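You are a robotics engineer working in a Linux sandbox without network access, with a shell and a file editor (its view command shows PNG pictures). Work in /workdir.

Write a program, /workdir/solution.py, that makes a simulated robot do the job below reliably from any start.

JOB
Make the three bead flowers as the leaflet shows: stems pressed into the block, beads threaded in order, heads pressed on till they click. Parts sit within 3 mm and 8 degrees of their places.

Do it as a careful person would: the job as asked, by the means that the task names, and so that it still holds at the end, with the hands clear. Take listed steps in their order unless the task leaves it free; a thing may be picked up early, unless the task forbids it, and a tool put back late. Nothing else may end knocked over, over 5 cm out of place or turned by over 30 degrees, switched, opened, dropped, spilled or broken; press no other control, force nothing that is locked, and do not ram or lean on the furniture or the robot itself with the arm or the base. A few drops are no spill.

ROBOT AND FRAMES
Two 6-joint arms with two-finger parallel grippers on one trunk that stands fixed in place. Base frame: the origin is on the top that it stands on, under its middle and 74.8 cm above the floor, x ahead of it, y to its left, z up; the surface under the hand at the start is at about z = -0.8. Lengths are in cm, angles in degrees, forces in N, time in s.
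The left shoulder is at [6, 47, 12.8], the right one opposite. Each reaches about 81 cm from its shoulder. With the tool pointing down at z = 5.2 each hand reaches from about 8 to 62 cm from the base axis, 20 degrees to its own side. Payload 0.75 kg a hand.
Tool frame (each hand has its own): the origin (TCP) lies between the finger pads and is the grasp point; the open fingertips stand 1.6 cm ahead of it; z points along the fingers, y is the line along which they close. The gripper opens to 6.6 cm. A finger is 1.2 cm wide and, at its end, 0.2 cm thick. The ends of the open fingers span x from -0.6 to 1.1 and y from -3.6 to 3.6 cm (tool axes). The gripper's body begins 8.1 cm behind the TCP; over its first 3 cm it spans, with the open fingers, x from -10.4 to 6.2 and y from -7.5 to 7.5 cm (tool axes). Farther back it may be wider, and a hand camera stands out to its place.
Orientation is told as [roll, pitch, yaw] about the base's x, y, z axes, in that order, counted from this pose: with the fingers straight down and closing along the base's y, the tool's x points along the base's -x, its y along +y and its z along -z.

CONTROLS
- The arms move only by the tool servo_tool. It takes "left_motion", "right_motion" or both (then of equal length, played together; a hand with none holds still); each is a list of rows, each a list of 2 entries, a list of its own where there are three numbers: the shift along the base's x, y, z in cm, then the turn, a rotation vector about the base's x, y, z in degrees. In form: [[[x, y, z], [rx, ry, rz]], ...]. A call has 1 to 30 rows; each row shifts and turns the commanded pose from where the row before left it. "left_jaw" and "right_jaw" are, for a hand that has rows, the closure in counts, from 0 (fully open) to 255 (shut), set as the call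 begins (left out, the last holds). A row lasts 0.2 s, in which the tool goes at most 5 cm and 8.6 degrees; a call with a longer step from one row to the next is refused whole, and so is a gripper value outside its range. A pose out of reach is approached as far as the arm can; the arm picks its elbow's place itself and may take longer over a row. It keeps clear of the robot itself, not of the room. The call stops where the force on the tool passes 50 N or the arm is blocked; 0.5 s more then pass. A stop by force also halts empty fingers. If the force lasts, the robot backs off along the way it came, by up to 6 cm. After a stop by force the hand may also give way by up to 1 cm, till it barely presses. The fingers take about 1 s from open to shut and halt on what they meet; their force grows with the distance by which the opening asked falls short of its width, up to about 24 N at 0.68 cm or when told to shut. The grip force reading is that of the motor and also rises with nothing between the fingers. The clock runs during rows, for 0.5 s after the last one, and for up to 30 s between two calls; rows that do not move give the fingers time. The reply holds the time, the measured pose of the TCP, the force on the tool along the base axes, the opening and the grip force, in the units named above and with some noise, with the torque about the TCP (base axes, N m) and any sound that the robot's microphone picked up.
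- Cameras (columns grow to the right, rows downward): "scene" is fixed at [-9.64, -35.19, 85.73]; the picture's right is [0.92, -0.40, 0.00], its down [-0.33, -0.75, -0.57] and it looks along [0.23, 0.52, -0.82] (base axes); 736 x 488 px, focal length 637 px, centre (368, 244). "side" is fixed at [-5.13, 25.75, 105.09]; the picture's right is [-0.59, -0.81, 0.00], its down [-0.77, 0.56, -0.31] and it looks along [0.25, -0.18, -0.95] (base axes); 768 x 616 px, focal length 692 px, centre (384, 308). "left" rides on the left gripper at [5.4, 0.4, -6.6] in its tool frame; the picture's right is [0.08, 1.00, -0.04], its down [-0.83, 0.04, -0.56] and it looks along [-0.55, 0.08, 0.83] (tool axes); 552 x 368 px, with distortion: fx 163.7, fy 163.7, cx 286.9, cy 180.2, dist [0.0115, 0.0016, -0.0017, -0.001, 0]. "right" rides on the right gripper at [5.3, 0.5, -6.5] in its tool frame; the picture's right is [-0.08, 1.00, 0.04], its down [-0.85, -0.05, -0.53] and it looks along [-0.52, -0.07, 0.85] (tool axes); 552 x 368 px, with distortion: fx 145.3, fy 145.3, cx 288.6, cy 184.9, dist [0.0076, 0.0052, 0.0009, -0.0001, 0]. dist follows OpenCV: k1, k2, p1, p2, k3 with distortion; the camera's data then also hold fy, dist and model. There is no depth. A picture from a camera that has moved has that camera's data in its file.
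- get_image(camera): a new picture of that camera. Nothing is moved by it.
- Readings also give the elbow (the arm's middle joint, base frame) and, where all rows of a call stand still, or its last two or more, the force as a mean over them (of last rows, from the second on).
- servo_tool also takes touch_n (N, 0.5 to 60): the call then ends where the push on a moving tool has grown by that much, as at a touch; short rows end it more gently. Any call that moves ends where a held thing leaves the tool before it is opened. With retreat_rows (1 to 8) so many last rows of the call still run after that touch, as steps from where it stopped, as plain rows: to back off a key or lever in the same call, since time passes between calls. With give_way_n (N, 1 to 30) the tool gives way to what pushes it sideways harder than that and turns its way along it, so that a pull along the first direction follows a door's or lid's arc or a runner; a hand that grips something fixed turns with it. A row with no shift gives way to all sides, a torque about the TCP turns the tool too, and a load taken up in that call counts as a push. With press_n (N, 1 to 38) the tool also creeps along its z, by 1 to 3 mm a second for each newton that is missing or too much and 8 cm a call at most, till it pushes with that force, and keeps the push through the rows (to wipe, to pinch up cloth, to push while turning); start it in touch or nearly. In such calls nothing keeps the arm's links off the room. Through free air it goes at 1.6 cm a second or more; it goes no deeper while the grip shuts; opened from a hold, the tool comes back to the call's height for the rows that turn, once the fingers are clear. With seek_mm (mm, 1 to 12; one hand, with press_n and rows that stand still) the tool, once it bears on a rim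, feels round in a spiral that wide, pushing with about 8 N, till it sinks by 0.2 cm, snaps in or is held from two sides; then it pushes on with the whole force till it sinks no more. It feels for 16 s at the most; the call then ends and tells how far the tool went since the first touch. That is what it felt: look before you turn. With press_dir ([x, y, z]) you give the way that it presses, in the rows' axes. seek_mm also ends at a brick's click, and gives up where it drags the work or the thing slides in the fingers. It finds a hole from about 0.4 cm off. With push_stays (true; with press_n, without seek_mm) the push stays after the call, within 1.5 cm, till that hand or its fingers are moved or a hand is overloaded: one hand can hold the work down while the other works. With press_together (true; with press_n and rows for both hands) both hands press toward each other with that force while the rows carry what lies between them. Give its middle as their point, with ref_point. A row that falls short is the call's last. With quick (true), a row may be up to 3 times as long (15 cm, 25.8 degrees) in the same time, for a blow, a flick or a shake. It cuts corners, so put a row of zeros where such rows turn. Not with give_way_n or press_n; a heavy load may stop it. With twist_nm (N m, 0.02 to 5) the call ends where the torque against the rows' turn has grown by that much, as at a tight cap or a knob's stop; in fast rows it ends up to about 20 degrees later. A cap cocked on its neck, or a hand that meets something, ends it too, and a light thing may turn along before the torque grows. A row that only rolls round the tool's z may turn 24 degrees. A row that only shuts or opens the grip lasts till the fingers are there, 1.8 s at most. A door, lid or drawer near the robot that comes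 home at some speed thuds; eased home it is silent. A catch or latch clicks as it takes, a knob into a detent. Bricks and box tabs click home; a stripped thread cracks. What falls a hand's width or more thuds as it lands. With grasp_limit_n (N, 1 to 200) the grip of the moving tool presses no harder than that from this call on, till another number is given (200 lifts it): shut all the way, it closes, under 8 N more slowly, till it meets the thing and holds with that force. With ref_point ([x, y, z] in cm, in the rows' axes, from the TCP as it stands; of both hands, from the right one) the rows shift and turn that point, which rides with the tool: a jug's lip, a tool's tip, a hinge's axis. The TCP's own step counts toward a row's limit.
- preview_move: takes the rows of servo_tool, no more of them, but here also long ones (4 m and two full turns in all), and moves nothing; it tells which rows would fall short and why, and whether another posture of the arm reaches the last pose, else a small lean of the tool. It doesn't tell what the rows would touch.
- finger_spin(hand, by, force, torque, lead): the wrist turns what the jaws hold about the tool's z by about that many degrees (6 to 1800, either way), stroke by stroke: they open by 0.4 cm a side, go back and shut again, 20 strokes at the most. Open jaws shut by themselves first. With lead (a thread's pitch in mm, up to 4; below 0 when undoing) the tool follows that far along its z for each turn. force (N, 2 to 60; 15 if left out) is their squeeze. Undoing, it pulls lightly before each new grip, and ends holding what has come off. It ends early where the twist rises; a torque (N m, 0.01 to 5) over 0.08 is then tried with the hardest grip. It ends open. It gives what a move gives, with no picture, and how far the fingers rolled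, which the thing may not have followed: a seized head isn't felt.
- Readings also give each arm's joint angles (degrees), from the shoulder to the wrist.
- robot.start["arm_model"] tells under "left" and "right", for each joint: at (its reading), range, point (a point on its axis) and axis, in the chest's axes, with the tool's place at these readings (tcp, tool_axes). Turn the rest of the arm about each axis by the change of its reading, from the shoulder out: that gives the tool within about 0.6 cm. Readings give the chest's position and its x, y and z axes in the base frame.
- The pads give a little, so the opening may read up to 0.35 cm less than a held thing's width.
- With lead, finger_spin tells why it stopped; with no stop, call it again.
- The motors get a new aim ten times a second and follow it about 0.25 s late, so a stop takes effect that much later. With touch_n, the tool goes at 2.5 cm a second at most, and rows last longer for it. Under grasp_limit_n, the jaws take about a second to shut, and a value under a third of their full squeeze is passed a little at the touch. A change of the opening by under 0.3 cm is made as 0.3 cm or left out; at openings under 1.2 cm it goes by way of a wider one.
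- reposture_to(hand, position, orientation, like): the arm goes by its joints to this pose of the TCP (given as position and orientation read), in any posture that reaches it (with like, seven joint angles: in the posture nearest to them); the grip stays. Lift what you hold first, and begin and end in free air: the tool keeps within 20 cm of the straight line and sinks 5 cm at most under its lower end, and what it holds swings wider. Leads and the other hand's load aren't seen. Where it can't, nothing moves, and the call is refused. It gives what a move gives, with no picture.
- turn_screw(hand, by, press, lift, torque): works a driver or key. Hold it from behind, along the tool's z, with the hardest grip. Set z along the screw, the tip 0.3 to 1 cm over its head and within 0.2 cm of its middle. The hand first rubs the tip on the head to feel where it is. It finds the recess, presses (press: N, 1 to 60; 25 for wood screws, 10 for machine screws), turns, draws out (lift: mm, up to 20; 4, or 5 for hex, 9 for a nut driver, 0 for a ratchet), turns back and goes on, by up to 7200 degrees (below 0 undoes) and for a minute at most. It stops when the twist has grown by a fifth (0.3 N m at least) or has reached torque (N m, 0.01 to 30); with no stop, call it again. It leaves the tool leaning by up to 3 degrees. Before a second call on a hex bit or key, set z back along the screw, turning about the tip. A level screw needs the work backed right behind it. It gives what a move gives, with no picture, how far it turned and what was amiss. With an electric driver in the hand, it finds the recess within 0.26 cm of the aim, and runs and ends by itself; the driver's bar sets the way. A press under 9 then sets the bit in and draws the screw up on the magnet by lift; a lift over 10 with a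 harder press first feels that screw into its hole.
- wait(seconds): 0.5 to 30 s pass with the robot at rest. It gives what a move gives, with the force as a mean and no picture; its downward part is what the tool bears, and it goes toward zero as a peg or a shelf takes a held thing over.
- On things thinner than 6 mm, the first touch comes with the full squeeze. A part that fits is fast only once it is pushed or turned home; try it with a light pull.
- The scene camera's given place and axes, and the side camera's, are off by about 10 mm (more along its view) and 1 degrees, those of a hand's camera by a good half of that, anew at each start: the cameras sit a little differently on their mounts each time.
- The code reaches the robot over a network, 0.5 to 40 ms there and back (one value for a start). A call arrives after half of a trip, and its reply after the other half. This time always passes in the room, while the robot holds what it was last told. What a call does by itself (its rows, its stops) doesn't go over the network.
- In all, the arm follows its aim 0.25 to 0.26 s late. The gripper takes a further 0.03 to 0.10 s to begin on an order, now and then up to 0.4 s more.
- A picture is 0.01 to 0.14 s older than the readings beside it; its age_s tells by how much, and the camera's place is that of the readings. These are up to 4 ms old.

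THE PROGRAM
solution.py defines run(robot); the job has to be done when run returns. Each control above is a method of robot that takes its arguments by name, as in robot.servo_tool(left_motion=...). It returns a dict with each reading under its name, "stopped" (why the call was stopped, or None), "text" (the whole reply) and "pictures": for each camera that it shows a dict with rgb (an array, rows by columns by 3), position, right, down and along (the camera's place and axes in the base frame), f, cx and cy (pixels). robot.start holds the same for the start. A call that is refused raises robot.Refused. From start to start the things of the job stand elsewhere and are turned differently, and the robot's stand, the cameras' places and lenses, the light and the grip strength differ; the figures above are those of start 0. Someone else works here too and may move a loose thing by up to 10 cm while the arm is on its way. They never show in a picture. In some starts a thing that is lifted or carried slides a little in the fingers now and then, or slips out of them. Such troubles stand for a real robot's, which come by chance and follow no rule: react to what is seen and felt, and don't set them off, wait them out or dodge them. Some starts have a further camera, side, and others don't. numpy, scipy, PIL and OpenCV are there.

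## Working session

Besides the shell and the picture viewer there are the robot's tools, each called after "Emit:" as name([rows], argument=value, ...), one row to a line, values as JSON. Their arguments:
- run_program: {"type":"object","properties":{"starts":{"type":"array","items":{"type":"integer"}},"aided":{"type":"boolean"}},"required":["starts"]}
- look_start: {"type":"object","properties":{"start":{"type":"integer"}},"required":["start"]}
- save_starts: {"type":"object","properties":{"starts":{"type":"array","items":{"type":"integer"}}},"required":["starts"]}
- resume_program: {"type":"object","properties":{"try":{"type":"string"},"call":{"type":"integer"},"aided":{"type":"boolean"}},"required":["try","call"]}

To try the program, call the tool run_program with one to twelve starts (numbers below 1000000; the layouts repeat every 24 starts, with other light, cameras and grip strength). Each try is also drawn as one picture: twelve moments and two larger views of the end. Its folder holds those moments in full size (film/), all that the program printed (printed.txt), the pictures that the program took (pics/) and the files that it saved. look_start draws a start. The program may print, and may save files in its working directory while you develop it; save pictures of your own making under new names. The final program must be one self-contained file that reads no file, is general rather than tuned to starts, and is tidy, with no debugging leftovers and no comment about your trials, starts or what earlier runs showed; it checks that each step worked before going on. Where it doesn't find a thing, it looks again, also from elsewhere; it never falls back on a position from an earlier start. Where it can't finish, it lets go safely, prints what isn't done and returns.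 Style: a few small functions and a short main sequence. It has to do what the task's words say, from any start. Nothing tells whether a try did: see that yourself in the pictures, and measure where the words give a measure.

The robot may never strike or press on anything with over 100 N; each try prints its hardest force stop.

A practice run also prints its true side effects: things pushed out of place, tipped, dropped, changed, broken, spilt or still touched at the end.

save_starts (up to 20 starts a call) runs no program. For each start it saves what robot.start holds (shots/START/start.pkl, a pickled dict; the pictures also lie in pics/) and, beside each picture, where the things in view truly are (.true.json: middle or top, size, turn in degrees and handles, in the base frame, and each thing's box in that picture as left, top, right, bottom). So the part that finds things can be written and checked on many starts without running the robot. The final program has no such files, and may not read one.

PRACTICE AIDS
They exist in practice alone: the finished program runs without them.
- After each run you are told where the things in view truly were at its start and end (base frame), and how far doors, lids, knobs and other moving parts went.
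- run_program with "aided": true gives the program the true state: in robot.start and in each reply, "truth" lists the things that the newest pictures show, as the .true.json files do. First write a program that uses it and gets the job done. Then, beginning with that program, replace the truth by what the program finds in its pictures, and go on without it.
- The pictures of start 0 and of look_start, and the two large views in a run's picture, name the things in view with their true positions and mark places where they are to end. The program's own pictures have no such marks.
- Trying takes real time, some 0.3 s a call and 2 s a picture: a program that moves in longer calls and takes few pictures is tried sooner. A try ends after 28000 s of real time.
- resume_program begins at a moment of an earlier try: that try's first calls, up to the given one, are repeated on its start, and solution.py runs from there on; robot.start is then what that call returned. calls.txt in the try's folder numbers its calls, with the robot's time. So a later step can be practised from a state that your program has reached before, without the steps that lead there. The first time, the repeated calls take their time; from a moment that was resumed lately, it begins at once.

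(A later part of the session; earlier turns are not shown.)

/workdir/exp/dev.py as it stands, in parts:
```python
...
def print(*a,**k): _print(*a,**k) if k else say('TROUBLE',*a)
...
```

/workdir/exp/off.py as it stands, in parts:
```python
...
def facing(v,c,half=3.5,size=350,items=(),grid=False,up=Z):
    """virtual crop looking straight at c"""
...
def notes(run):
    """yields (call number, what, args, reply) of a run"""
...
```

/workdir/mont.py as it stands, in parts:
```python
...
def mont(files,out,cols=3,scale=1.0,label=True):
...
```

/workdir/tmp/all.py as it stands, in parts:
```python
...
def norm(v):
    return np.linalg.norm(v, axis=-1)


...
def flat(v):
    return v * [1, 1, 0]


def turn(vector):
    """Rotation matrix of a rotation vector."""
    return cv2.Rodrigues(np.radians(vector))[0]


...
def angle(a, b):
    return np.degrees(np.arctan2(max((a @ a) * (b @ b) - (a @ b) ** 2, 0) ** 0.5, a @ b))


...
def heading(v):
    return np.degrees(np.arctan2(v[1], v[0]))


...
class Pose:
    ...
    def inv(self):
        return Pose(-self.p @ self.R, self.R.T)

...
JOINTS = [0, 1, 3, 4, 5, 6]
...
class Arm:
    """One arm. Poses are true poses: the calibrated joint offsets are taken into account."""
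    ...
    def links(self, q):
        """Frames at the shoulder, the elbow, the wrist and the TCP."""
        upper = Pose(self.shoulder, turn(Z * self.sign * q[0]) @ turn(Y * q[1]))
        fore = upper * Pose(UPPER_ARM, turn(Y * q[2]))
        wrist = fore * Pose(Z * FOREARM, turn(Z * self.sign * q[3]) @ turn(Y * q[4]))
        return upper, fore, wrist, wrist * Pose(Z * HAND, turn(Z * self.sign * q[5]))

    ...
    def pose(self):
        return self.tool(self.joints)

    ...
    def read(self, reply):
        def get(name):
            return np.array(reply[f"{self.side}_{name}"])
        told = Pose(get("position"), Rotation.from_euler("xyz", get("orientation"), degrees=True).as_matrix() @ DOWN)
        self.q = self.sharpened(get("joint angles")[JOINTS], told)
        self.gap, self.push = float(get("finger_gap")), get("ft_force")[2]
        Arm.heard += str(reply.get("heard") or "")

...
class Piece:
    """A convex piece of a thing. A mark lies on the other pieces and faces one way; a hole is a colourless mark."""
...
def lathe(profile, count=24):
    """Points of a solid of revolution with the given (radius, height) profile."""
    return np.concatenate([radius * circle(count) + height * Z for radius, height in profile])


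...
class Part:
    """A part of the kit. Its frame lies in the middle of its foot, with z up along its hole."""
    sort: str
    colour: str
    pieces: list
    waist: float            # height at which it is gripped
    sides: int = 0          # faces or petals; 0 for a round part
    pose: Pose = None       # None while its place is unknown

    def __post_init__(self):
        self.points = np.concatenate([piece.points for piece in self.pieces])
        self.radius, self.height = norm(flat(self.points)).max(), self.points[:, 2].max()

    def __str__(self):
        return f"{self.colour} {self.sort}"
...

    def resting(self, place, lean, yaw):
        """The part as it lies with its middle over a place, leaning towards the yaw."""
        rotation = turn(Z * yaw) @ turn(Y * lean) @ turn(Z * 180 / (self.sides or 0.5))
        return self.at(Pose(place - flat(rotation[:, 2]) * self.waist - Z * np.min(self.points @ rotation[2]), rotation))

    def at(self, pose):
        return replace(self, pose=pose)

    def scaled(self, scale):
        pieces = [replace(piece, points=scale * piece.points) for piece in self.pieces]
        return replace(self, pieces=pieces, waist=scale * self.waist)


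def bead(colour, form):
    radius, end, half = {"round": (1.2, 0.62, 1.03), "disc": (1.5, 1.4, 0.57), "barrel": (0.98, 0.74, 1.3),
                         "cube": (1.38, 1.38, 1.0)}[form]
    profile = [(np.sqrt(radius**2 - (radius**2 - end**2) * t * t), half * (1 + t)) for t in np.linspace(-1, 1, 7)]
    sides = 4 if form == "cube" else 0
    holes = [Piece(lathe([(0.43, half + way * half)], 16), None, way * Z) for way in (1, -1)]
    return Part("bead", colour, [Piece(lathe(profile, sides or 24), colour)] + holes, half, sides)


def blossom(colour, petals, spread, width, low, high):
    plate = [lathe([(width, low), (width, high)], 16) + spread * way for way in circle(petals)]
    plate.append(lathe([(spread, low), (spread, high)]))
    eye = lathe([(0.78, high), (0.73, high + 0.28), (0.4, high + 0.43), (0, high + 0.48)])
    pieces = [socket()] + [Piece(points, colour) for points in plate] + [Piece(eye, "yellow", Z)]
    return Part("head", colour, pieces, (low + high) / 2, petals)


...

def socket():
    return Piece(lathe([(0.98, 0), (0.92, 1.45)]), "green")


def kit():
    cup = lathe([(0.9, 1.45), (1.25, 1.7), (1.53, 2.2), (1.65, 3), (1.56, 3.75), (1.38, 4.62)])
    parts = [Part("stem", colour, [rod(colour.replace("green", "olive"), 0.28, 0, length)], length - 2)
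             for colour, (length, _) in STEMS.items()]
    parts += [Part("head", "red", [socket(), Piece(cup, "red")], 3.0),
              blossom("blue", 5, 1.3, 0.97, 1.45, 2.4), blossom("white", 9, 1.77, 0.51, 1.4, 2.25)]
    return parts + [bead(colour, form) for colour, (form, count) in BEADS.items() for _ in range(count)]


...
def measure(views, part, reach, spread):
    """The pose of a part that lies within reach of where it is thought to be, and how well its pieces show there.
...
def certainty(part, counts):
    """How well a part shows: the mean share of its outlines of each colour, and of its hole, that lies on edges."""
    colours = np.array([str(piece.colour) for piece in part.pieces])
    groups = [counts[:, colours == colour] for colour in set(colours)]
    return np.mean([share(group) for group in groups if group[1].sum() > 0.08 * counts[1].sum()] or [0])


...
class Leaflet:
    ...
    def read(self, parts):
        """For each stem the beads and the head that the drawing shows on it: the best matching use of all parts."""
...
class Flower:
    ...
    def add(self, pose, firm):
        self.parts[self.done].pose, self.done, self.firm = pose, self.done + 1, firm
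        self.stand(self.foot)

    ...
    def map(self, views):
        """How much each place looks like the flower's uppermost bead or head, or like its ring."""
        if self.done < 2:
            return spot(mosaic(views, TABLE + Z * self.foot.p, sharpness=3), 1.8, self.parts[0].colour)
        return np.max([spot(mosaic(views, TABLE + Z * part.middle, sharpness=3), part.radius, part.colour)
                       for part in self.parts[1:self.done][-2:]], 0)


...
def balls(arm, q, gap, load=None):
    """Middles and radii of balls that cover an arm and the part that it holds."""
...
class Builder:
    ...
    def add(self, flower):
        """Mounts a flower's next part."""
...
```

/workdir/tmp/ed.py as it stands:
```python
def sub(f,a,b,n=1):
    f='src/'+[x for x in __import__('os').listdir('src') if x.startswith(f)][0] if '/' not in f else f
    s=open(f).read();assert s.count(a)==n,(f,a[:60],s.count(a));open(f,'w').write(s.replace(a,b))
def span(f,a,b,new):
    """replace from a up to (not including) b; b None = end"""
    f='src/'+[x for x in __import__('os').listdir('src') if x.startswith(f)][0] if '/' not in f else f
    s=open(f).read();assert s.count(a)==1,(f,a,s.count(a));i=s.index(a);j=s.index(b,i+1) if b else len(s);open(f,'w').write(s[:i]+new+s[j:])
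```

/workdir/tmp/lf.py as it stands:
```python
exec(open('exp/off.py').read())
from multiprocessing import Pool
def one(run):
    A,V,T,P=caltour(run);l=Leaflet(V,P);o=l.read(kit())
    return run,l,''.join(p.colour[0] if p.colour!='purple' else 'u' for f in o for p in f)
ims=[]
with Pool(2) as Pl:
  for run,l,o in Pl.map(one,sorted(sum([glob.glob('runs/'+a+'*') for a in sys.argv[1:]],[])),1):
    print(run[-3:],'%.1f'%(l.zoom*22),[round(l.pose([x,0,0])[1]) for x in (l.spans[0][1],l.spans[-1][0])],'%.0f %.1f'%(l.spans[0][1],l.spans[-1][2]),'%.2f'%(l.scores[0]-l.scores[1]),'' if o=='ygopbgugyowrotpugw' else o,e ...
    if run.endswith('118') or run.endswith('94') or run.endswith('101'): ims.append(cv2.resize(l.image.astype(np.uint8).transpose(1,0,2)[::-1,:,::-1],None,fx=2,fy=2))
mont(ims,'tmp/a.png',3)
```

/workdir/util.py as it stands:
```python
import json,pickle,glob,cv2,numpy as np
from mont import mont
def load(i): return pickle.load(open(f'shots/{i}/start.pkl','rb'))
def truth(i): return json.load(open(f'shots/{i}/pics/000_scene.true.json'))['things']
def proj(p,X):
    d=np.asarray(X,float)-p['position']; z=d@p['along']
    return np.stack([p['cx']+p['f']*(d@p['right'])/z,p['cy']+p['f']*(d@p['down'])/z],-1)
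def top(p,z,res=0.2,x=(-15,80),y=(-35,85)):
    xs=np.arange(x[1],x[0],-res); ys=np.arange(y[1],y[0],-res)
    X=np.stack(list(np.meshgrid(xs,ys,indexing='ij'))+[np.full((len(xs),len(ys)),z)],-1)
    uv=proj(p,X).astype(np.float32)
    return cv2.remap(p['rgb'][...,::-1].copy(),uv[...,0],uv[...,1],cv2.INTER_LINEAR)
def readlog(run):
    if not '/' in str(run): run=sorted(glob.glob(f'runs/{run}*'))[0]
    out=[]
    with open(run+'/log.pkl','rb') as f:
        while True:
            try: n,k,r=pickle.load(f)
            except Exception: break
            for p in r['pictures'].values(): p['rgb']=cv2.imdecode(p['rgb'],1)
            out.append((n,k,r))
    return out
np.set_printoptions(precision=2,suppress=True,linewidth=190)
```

```bash
cd /workdir && export OMP_NUM_THREADS=1 OPENBLAS_NUM_THREADS=1 && cat > tmp/f1.py <<'E'
exec(open('exp/off.py').read())
ims=[];D=[]
for run in sorted(glob.glob('runs/032*')):
    for n,w,get,L in notes(run):
        if w=='scene': S=get()[0].scene
        if w=='fallen':
            p,V,t=get();D.append((run[-2:],n,p,V,t,S.table))
            if p.sort=='stem' and len(ims)<6 or p.sort=='head':
                c=flat(p.middle)+Z*t['centre'][2];v=min(V,key=lambda v:norm(flat(v.pose.p-c)));ims.append(facing(v,c,p.height/2+1.5,300));print(run,n,p,t)
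pickle.dump(D,open('tmp/fallen.pkl','wb'))
mont(ims,'tmp/a.png',5)
E
python tmp/f1.py | cut -c1-250
```

```text
runs/032_start73 290 yellow stem {'name': 'short stem', 'centre': [38.2, 36.7, 2.7], 'size': [0.6, 0.6, 9.0], 'yaw': 152.0, 'tilt': 93, 'foot_top_z': [2.0, 3.4]}
runs/032_start73 308 blue head {'name': 'forget-me-not head', 'centre': [22.1, 20.8, 0.9], 'size': [4.5, 4.5, 2.9], 'yaw': 64.0, 'tilt': 180, 'foot_top_z': [-0.5, 2.3]}
runs/032_start73 324 green stem {'name': 'long stem', 'centre': [42.1, 31.5, 2.5], 'size': [0.6, 0.6, 13.5], 'yaw': 58.0, 'tilt': 94, 'foot_top_z': [1.6, 3.3]}
runs/032_start76 332 yellow stem {'name': 'short stem', 'centre': [30.3, 34.4, 0.0], 'size': [0.6, 0.6, 8.9], 'yaw': -6.0, 'tilt': 90, 'foot_top_z': [-0.5, 0.4]}
runs/032_start76 655 yellow stem {'name': 'short stem', 'centre': [30.3, 34.4, 0.0], 'size': [0.6, 0.6, 8.9], 'yaw': -6.0, 'tilt': 90, 'foot_top_z': [-0.5, 0.4]}
runs/032_start76 674 blue head {'name': 'forget-me-not head', 'centre': [28.9, -9.3, 1.3], 'size': [4.4, 4.4, 2.9], 'yaw': -20.0, 'tilt': 49, 'foot_top_z': [-1.8, 4.5]}
runs/032_start88 526 blue head {'name': 'forget-me-not head', 'centre': [30.6, 45.7, 1.5], 'size': [4.8, 4.8, 3.1], 'yaw': -94.0, 'tilt': 90, 'foot_top_z': [-2.0, 4.9]}
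```

View /workdir/tmp/a.png

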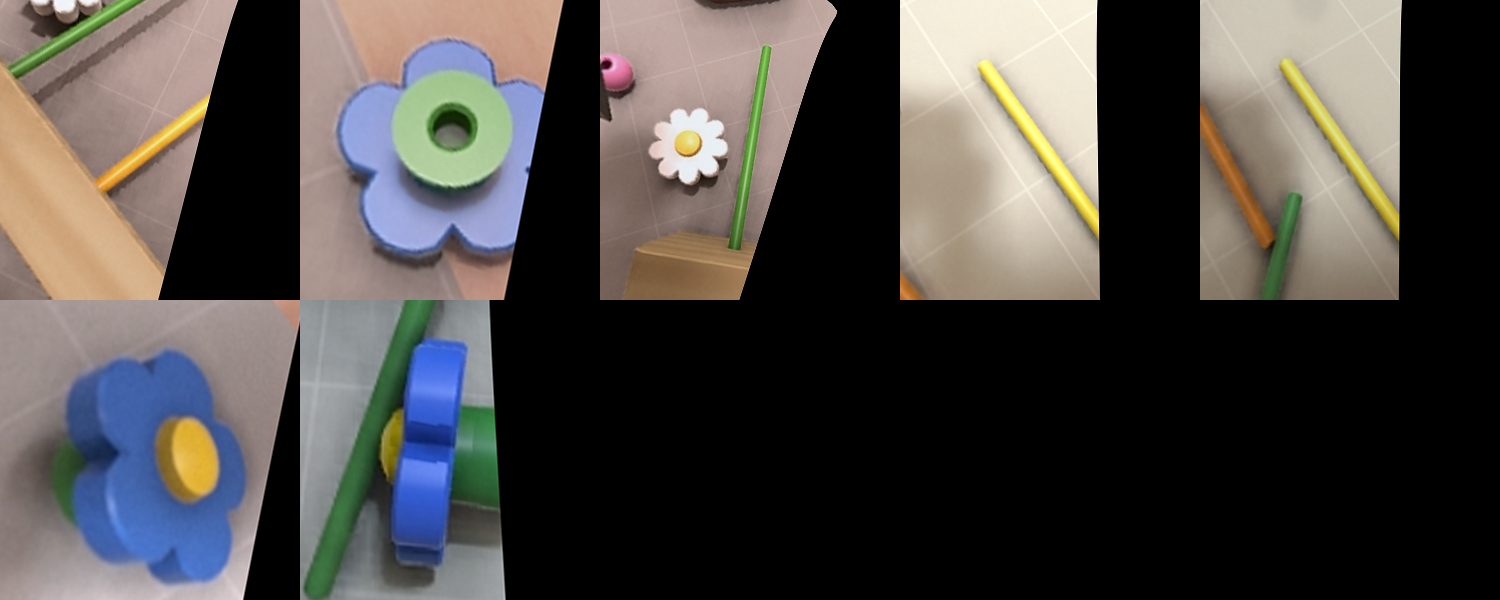

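```bash
cd /workdir && export OMP_NUM_THREADS=1 OPENBLAS_NUM_THREADS=1 && cat > tmp/e1.py <<'E'
exec(open('tmp/ed.py').read())
sub('d_','''    sides: int = 0          # faces''','''    leans: tuple = (0,)     # leans at which it can rest, the usual one first
    sides: int = 0          # faces''')
span('d_','    def resting(','    def at(','''    def laid(self, place, rotation):
        """The part as it touches the ground with its middle over a place."""
        return self.at(Pose(place - flat(rotation[:, 2]) * self.waist - Z * np.min(self.points @ rotation[2]), rotation))

    def resting(self, place, leans):
        """The ways in which the part can rest at a place with some leans."""
        return [self.laid(place, turn(Z * yaw) @ turn(Y * lean) @ turn(Z * 180 / (self.sides or 0.5))) for lean in leans
                for yaw in (range(0, 360, 45) if lean % 180 else np.arange(3) * 120 / self.sides if self.sides else [0])]

''')
sub('d_','''    radius, end, half = {"round": (1.2, 0.62, 1.03), "disc": (1.5, 1.4, 0.57), "barrel": (0.98, 0.74, 1.3),
                         "cube": (1.38, 1.38, 1.0)}[form]''','''    radius, end, half, *leans = {"round": (1.2, 0.62, 1.03, 47, 76), "disc": (1.5, 1.4, 0.57),
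                                 "barrel": (0.98, 0.74, 1.3, 83), "cube": (1.38, 1.38, 1.0, 90)}[form]''')
sub('d_','+ holes, half, sides)','+ holes, half, (0, *leans), sides)')
sub('d_','''    pieces = [socket()] + [Piece(points, colour) for points in plate] + [Piece(eye, "yellow", Z)]
    return Part("head", colour, pieces, (low + high) / 2, petals)''','''    pieces = on_socket([Piece(points, colour) for points in plate] + [Piece(eye, "yellow", Z)])
    return Part("head", colour, pieces, (low + high) / 2, (0, 49, 90, 180), petals)''')
sub('d_','''def socket():
    return Piece(lathe([(0.98, 0), (0.92, 1.45)]), "green")''','''def on_socket(pieces):
    return [Piece(lathe([(0.98, 0), (0.92, 1.45)]), "green"), *pieces, Piece(lathe([(0.98, 0)]), "green", -Z)]''')
sub('d_','0, length)], length - 2)','0, length)], length - 2, (0, 90))')
sub('d_','[socket(), Piece(cup, "red")], 3.0),','on_socket([Piece(cup, "red")]), 3.0, (78, 0, 180)),')
E
python tmp/e1.py; cat >> exp/off.py <<'E'
def fresh(p):
    """a noted part with today's model"""
    k=next(x for x in kit() if str(x)==str(p));k=k.scaled(p.waist/k.waist).at(p.pose);vars(p).update(vars(k));return p
E
cat > tmp/f2.py <<'E'
exec(open('exp/off.py').read())
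from multiprocessing import Pool
D=pickle.load(open('tmp/fallen.pkl','rb'))
def one(i):
    run,n,p,V,t,table=D[i];p=fresh(p)
    if p.sort=='stem': return
    place=flat(p.middle)+Z*table;out=[]
    for W in (V[:3],V):
        R=[]
        for g in p.resting(place,p.leans):
            pose,c=measure(W,g,1.2,[1.2,1.2,.6,.5,.5]);cols=np.array([x.colour is None for x in p.pieces])
            R.append((angle(pose.axis,Z),heading(pose.axis),certainty(p,c),*c[:,~cols].sum(1),*c[:,cols].sum(1)))
        out.append(np.array(R))
    return run,n,str(p),t['tilt'],t['yaw'],out
with Pool(2) as P: o=[r for r in P.map(one,range(len(D)),1) if r]
pickle.dump(o,open('tmp/f2.pkl','wb'))
E
time python tmp/f2.py; cat > tmp/f3.py <<'E'
import pickle,numpy as np
o=pickle.load(open('tmp/f2.pkl','rb'))
for run,n,p,tilt,yaw,out in o:
    s=''
    for R in out:
        sc=(R[:,3]/(R[:,4]+8)+(R[:,5]+.3*20)/(R[:,6]+20))/2 if 'bead' in p else R[:,2]
        b=R[sc.argmax()];ax=lambda r:np.array([np.sin(np.radians(r[0]))*np.cos(np.radians(r[1])),np.sin(np.radians(r[0]))*np.sin(np.radians(r[1])),np.cos(np.radians(r[0]))])
        other=max(x for x,r in zip(sc,R) if abs(ax(r)@ax(b))<.94)
        s+=' | %3.0f %4.0f %.2f (%.2f) h%d/%d'%(b[0],b[1],sc.max(),other,b[5],b[6])
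    print(run,n,p[:3]+p[-4],min(tilt,180-tilt) if 'bead' in p else tilt,s)
E
python tmp/f3.py
```

```text
73 246 greb 47  |  47   39 0.73 (0.61) h22/37 |  47   42 0.68 (0.60) h32/63
73 259 purb 90  |  90    3 0.61 (0.46) h10/22 |  90    3 0.64 (0.47) h31/64
73 272 greb 76  |  76    2 0.66 (0.63) h9/22 |  76   13 0.82 (0.64) h55/69
73 308 bluh 180  | 180 -151 0.60 (0.30) h0/0 | 179 -174 0.61 (0.25) h0/0
76 260 greb 76  |  76 -124 0.66 (0.60) h8/15 |  76 -119 0.69 (0.65) h10/19
76 276 greb 76  |  76    2 0.28 (0.26) h18/23 |  76  -46 0.26 (0.19) h25/40
76 290 purb 90  |  90  106 0.59 (0.55) h0/0 |  90   15 0.59 (0.54) h11/24
76 302 greb 47  |  47  -78 0.74 (0.62) h33/53 |  47  -77 0.74 (0.61) h32/53
76 314 greb 47  |  47   38 0.29 (0.27) h27/37 |  47   38 0.28 (0.25) h26/37
76 543 greb 76  |  76 -127 0.64 (0.62) h7/15 |  76 -119 0.69 (0.59) h18/34
76 559 greb 82  |  76  140 0.22 (0.15) h16/31 |  76  141 0.22 (0.17) h28/58
76 577 purb 90  |  90   16 0.57 (0.56) h0/0 |  90   15 0.54 (0.46) h6/19
76 589 greb 47  |  47  -79 0.74 (0.64) h33/53 |  47  -78 0.73 (0.62) h32/53
76 606 yelb 83  |  83  -22 0.67 (0.26) h9/19 |  83  -21 0.67 (0.26) h30/65
76 619 greb 47  |  47   38 0.26 (0.20) h23/37 |  47   39 0.26 (0.20) h23/37
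76 637 purb 90  |  90   -9 0.46 (0.46) h0/0 |  90   89 0.42 (0.36) h8/19
76 674 bluh 49  |  49 -140 0.47 (0.40) h0/0 |  49 -137 0.50 (0.39) h0/0
81 257 yelb 83  |  83   92 0.61 (0.35) h0/0 |  83   92 0.60 (0.32) h10/40
81 275 greb 76  |  76   46 0.26 (0.24) h14/19 |  76  148 0.36 (0.22) h53/64
81 287 greb 76  |  76 -130 0.28 (0.19) h25/35 |  76 -130 0.38 (0.19) h51/56
81 305 greb 47  |  47  -57 0.73 (0.63) h33/49 |  47  -58 0.72 (0.67) h44/82
81 513 greb 47  |  47  134 0.72 (0.62) h34/61 |  47  135 0.74 (0.63) h64/118
81 529 yelb 83  |  83   88 0.62 (0.29) h0/0 |  83   88 0.64 (0.32) h13/36
81 547 greb 76  |  76   44 0.26 (0.23) h14/19 |  76  147 0.26 (0.21) h35/63
81 559 greb 76  |  76 -130 0.32 (0.18) h28/34 |  76 -130 0.37 (0.19) h49/55
81 571 purb 90  |  90  103 0.64 (0.58) h7/14 |  90  103 0.71 (0.54) h22/38
81 586 greb 76  |  76   12 0.61 (0.58) h0/0 |  76   12 0.63 (0.60) h0/0
88 412 greb 47  |  47   81 0.69 (0.60) h39/70 |  47   76 0.69 (0.60) h44/90
88 430 greb 76  |  76   43 0.26 (0.23) h18/26 |  76  170 0.31 (0.22) h58/82
88 445 yelb 83  |  83  148 0.60 (0.33) h0/0 |  83  148 0.60 (0.27) h0/0
88 464 yelb 83  |  83  133 0.24 (0.15) h12/18 |  83   51 0.22 (0.18) h22/44
88 476 purb 90  |  90   48 0.56 (0.51) h0/0 |  90 -131 0.63 (0.48) h8/16
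88 492 greb 76  |  76  104 0.67 (0.60) h17/39 |  76  107 0.70 (0.59) h29/59
88 526 bluh 90  |  90   -4 0.66 (0.27) h0/0 |  90   -4 0.61 (0.28) h0/0
91 256 greb 47  |  47  102 0.73 (0.66) h30/51 |  47  102 0.80 (0.66) h60/81
91 270 yelb 83  |  83  131 0.25 (0.17) h9/14 |  83 -136 0.34 (0.21) h29/32
91 284 purb 90  |  90  108 0.61 (0.61) h0/0 |  90  -72 0.78 (0.55) h26/32
real	0m40.119s
user	1m14.231s
sys	0m0.525s
```

```bash
cd /workdir && export OMP_NUM_THREADS=1 OPENBLAS_NUM_THREADS=1 && grep -c 'own way' runs/0[23]*/out.txt | grep -v ':0'; cat > tmp/sc.py <<'E'
exec(open('exp/off.py').read())
from multiprocessing import Pool
def one(run):
    out=[];n=0
    with open(run+'/log.pkl','rb') as f:
        _,_,r=pickle.load(f)
        class Rb: start=r
        A={s:Arm(Rb,s) for s in('left','right')}
        while True:
            try: nm,k,r=pickle.load(f)
            except Exception: break
            n+=1
            if nm!='servo_tool': continue
            a=A['left' if 'left_motion' in k else 'right'];p=np.array(r[a.side+'_position']);bad='would meet' in r['text']
            if bad or norm(flat(p-a.shoulder))<21:
                a.read(r);m,rad=balls(a,a.q,a.gap);d=norm(flat(m-a.shoulder))-rad;d[:5]=99;d[m[:,2]-rad>9]=99;i=d.argmin();t=a.pose
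                out.append((run[5:],n,bad,round(d[i],1),i-13,(m[i]-flat(a.shoulder)).round(1),rad[i],(t.p-flat(a.shoulder)).round(1),round(heading(-t.R[:,0])),round(np.degrees(np.arcsin(-t.R[2,0]))),a.gap,re.findall('[^\n]*would meet[^\n]*',r['text'])[0][:150] if bad else ''))
    return out
with Pool(2) as P: o=sum(P.map(one,sorted(glob.glob('runs/02[4-9]*')+glob.glob('runs/03[012]*')),1),[])
for r in o:
    if r[2]: print(*r)
seen=set()
for r in sorted((r for r in o if not r[2]),key=lambda r:r[3]):
    if (r[0],r[1]//30) not in seen and len(seen)<10: seen.add((r[0],r[1]//30));print(*r)
E
python tmp/sc.py
```

```text
runs/031_start118/out.txt:5
026_start75 348 True 8.9 0 [ 7.5  8.5 10.1] 2.4 [12.3 13.4  2.1] -73 -10 4.96 left hand out of reach, approached as far as the arm can: row 1 (row 1: the arm would meet the robot's body; short by 0.4 cm and 0.0 degrees)
026_start75 349 True 8.9 0 [ 7.5  8.5 10.1] 2.4 [12.3 13.4  2.1] -73 -10 4.96 left hand out of reach, approached as far as the arm can: row 1 (row 1: the arm would meet the robot's body; short by 0.6 cm and 0.0 degrees)
031_start118 708 True 11.8 27 [ 9.7 -7.3  8.7] 0.3 [ 9.8 -9.5  9.9] 169 23 4.16 left hand out of reach, approached as far as the arm can: row 1 (row 1: the arm would meet the robot's body; short by 0.5 cm and 0.0 degrees)
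031_start118 754 True 12.5 27 [10.4 -7.5  7.9] 0.3 [10.7 -9.7  9. ] 176 22 4.04 left hand out of reach, approached as far as the arm can: row 24 (row 24: the arm would meet the robot's body; short by 1.0 cm and 8.0 degrees)
031_start118 800 True 12.5 27 [10.3 -7.6  7.7] 0.3 [10.5 -9.8  8.9] 174 22 4.04 left hand out of reach, approached as far as the arm can: row 24 (row 24: the arm would meet the robot's body; short by 0.7 cm and 6.0 degrees)
031_start118 848 True 12.4 27 [10.3 -7.4  7.9] 0.3 [10.6 -9.6  9. ] 175 22 4.04 left hand out of reach, approached as far as the arm can: row 24 (row 24: the arm would meet the robot's body; short by 0.8 cm and 7.0 degrees)
031_start118 896 True 12.4 27 [10.2 -7.6  7.8] 0.3 [10.6 -9.8  8.9] 173 32 4.04 left hand out of reach, approached as far as the arm can: row 25 (row 25: the arm would meet the robot's body; short by 0.5 cm and 5.0 degrees)
030_start94 479 False 7.8 13 [ 7.2 -6.3 10.6] 1.7 [10.  -9.4  2.1] -42 -13 2.18 
026_start75 346 False 8.9 0 [ 7.5  8.5 10.5] 2.4 [12.3 13.4  2.6] -73 -10 4.96 
031_start102 853 False 9.4 13 [ 4.9 -9.9 10.6] 1.7 [  5.4 -13.2   1.7] -78 -19 3.82 
029_start86 252 False 10.4 13 [11.7  3.2 10.6] 1.7 [13.3  3.3  1.2] 17 -30 3.99 
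032_start86 60 False 10.4 13 [11.6  3.2 10.7] 1.7 [13.2  3.3  1.2] 17 -30 2.2 
029_start85 266 False 11.0 13 [12.4 -2.9 10. ] 1.7 [13.9 -3.4  0.6] -8 -29 2.24 
031_start101 334 False 11.1 13 [11.7 -5.2 10.4] 1.7 [14.9 -6.4  1.5] -15 -18 4.8 
032_start88 175 False 11.1 25 [11.1  5.9  9.9] 1.5 [15.9  5.3  6.8] 66 -1 6.6 
031_start96 350 False 11.3 5 [  0.8 -13.7  10.6] 2.4 [  6.4 -14.9   2.1] -112 -11 4.7 
029_start88 663 False 11.5 9 [12.6  6.  10.3] 2.4 [18.3  4.4  1.9] 68 -1 6.6 
```

```bash
cd /workdir && export OMP_NUM_THREADS=1 OPENBLAS_NUM_THREADS=1 && cat > tmp/sc.py <<'E'
exec(open('exp/off.py').read())
from multiprocessing import Pool
def one(run):
    out=[];n=0
    with open(run+'/log.pkl','rb') as f:
        _,_,r=pickle.load(f)
        class Rb: start=r
        A={s:Arm(Rb,s) for s in('left','right')}
        while True:
            try: nm,k,r=pickle.load(f)
            except Exception: break
            n+=1
            if nm!='servo_tool': continue
            a=A['left' if 'left_motion' in k else 'right'];bad='would meet' in r['text'];q=np.array(r[a.side+'_joint angles'])[JOINTS]
            u,fo,w,t=a.links(q);c=t([-8.7,0,-11.5])
            out.append((run[5:],n,bad,round(norm(flat(u.inv(c))),1),round(norm(flat(fo.inv(c))),1),round(norm(flat(c-a.shoulder)),1),round(norm(c-a.shoulder),1),q,u.inv(c).round(1)))
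    return out
with Pool(2) as P: o=sum(P.map(one,sorted(glob.glob('runs/02[4-9]*')+glob.glob('runs/03[012]*')),1),[])
for r in o:
    if r[2]: print(*r)
for k in(3,4,5):
  seen=set();print(k)
  for r in sorted((r for r in o if not r[2]),key=lambda r:r[k]):
    if r[0] not in seen and len(seen)<4: seen.add(r[0]);print(*r)
E
python tmp/sc.py
```

```text
026_start75 348 True 14.3 10.9 15.4 15.4 [ -38.2  -21.   155.8  -13.    40.5 -101.8] [12.6 -6.8 -5.7]
026_start75 349 True 14.3 10.9 15.4 15.4 [ -38.2  -21.   155.8  -13.    40.5 -101.8] [12.6 -6.8 -5.7]
031_start118 708 True 13.9 9.9 10.7 15.4 [  32.4  -22.1  141.1    8.1   82.3 -161.6] [13.3 -4.1  6.5]
031_start118 754 True 14.7 10.4 12.1 15.8 [  31.3  -19.6  140.8    8.1   79.7 -155.9] [13.8 -4.9  5.8]
031_start118 800 True 14.4 10.4 11.8 15.5 [  31.9  -19.5  141.1    8.    79.5 -157.5] [13.6 -4.7  5.8]
031_start118 848 True 14.5 10.3 11.9 15.6 [  31.   -19.7  140.9    8.    79.9 -157.3] [13.7 -4.7  5.9]
031_start118 896 True 15.5 9.6 13.8 17.2 [  29.2  -11.3  137.4    9.7   85.  -161.7] [14.9 -4.2  7.6]
3
031_start118 703 False 13.3 10.3 10.8 14.4 [  32.6  -20.4  142.9    8.3   78.5 -161.9] [12.6 -4.1  5.5]
026_start75 350 False 14.1 10.9 15.2 15.2 [ -38.2  -21.4  156.1  -13.7   40.3 -101.4] [12.4 -6.7 -5.8]
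031_start101 865 False 14.4 11.9 14.6 14.7 [ 15.  -21.  145.7   5.1  34.1 166.5] [14.3  1.  -3.4]
029_start89 653 False 16.7 11.5 17.0 17.1 [ -26.3  -22.3  146.1  -17.8   40.5 -118.2] [16.  -4.7 -3.9]
4
029_start88 368 False 32.9 0.0 32.9 33.0 [ 74.3  -5.8 140.3   1.5  45.8  -0.3] [32.9 -0.  -2.4]
030_start92 226 False 33.0 0.1 33.1 33.1 [  0.2  -5.  140.   -5.2  45.9   0.4] [33.   0.1 -2.3]
030_start95 330 False 41.3 0.1 41.9 41.9 [ 26.4   8.3 122.9   4.1  46.3  -0.1] [41.3 -0.   7. ]
031_start119 446 False 38.1 0.1 38.2 38.2 [ 72.8   1.1 130.3   4.3  45.6   0.7] [38.1  0.1  2.8]
5
031_start118 710 False 16.8 8.2 10.3 19.7 [  32.   -28.1  133.4    8.3   95.1 -160.5] [16.3 -4.  10.3]
031_start101 865 False 14.4 11.9 14.6 14.7 [ 15.  -21.  145.7   5.1  34.1 166.5] [14.3  1.  -3.4]
026_start75 341 False 16.7 12.1 15.1 16.7 [ -39.4  -34.2  146.    -9.4   62.8 -108.2] [15.2 -6.7 -1.7]
031_start107 760 False 24.3 10.0 15.5 27.6 [ 12.5 -29.  114.2   0.1  92.2 139. ] [23.7  5.7 13. ]
```

```bash
cd /workdir && export OMP_NUM_THREADS=1 OPENBLAS_NUM_THREADS=1 && cat > tmp/sc2.py <<'E'
exec(open('exp/off.py').read())
for run,lo,hi in(('031_start118',698,711),('026_start75',343,351),('031_start101',863,867)):
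    L=next(notes(run))[3]
    class Rb: start=L[0][2]
    a=Arm(Rb,'left')
    for n in range(lo,hi):
        nm,k,r=L[n]
        if nm=='servo_tool':
            a.read(r);t=a.pose;c=t([-8.7,0,-11.5]);print(n,len(k['left_motion']),np.sum(k['left_motion'],0).ravel().round(1),(t.p-a.shoulder).round(1),a.links(a.q)[0].inv(c).round(1),round(norm(c-a.shoulder),1),a.gap,[l[:60] for l in r['text'].split('\n') if 'arm' in l or 'stop' in l])
E
python tmp/sc2.py
```

```text
699 3 [-6.9 -2.1  0.1 -0.  -0.3 -0.5] [ 21.9 -23.9   7.8] [43.1  0.3 15.4] 45.7 4.16 []
701 2 [ 0.7  3.8 -0.1 -0.1  0.   0.5] [ 22.5 -20.4   7.8] [42.  -0.4 12.6] 43.8 4.16 []
703 19 [ -12.9   10.6  -12.7  -25.6   26.3 -145.5] [ 9.7 -9.6 -4.4] [12.6 -4.1  5.5] 14.4 4.16 []
704 2 [-0.6 -3.1 -1.   0.5  0.3 -0.5] [  8.9 -12.2  -5.5] [13.5 -5.3  4.9] 15.3 4.16 []
706 2 [ 0.8  3.   4.2 -0.8 -0.6  0.2] [ 9.6 -9.5 -1.5] [14.  -4.1  7.4] 16.3 4.16 []
708 2 [-0.2  0.1 -4.4  0.7  1.1  0.4] [ 9.8 -9.5 -2.9] [13.4 -4.1  6.5] 15.4 4.16 ['left hand out of reach, approached as far as the arm can: ro']
709 3 [ 0.2 -0.1  0.2 -0.5 -0.8  0. ] [ 9.8 -9.5 -3. ] [13.3 -4.   6.4] 15.3 5.16 []
710 5 [ 0.1  0.   6.2 -0.8 -0.6 -0.1] [ 9.7 -9.5  2.8] [16.4 -4.  10.3] 19.7 5.16 []
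343 2 [-0.2 -0.1 -4.6 -0.8  1.   0.2] [12.1 13.6 -6.7] [13.6 -6.8 -3.8] 15.6 4.96 []
345 2 [ 0.2 -0.2 -3.2 -0.   0.  -0.6] [12.2 13.4 -9.8] [12.8 -6.7 -5.3] 15.4 4.96 []
346 1 [ 0.   0.  -0.4  0.  -0.1  0.1] [ 12.3  13.4 -10.2] [12.6 -6.8 -5.6] 15.4 4.96 []
347 1 [-0.   0.  -0.4  0.1  0.  -0.1] [ 12.3  13.4 -10.6] [12.6 -6.8 -5.7] 15.4 4.96 []
348 1 [-0.   0.  -0.4  0.1  0.1 -0.1] [ 12.3  13.4 -10.7] [12.6 -6.8 -5.7] 15.4 4.96 ['left hand out of reach, approached as far as the arm can: ro']
349 1 [-0.   0.  -0.6  0.1  0.1 -0.2] [ 12.3  13.4 -10.7] [12.6 -6.8 -5.7] 15.4 4.96 ['left hand out of reach, approached as far as the arm can: ro']
350 3 [0. 0. 0. 0. 0. 0.] [ 12.2  13.5 -10.6] [12.4 -6.7 -5.8] 15.2 0.0 []
863 25 [  8.7  25.9  -8.8 -49.1  27.5 197.2] [29.4 -8.  -0.6] [19.7  1.2  0.6] 19.7 5.12 []
864 1 [ 0.  -0.  -4.5  0.3  0.9 -0.3] [29.4 -7.9 -4.5] [18.6  1.1 -1.7] 18.7 5.12 []
865 2 [-4.  -0.2 -0.6 -0.3 -0.8 -0.6] [25.6 -7.9 -5.5] [14.3  1.  -3.3] 14.8 5.12 []
```

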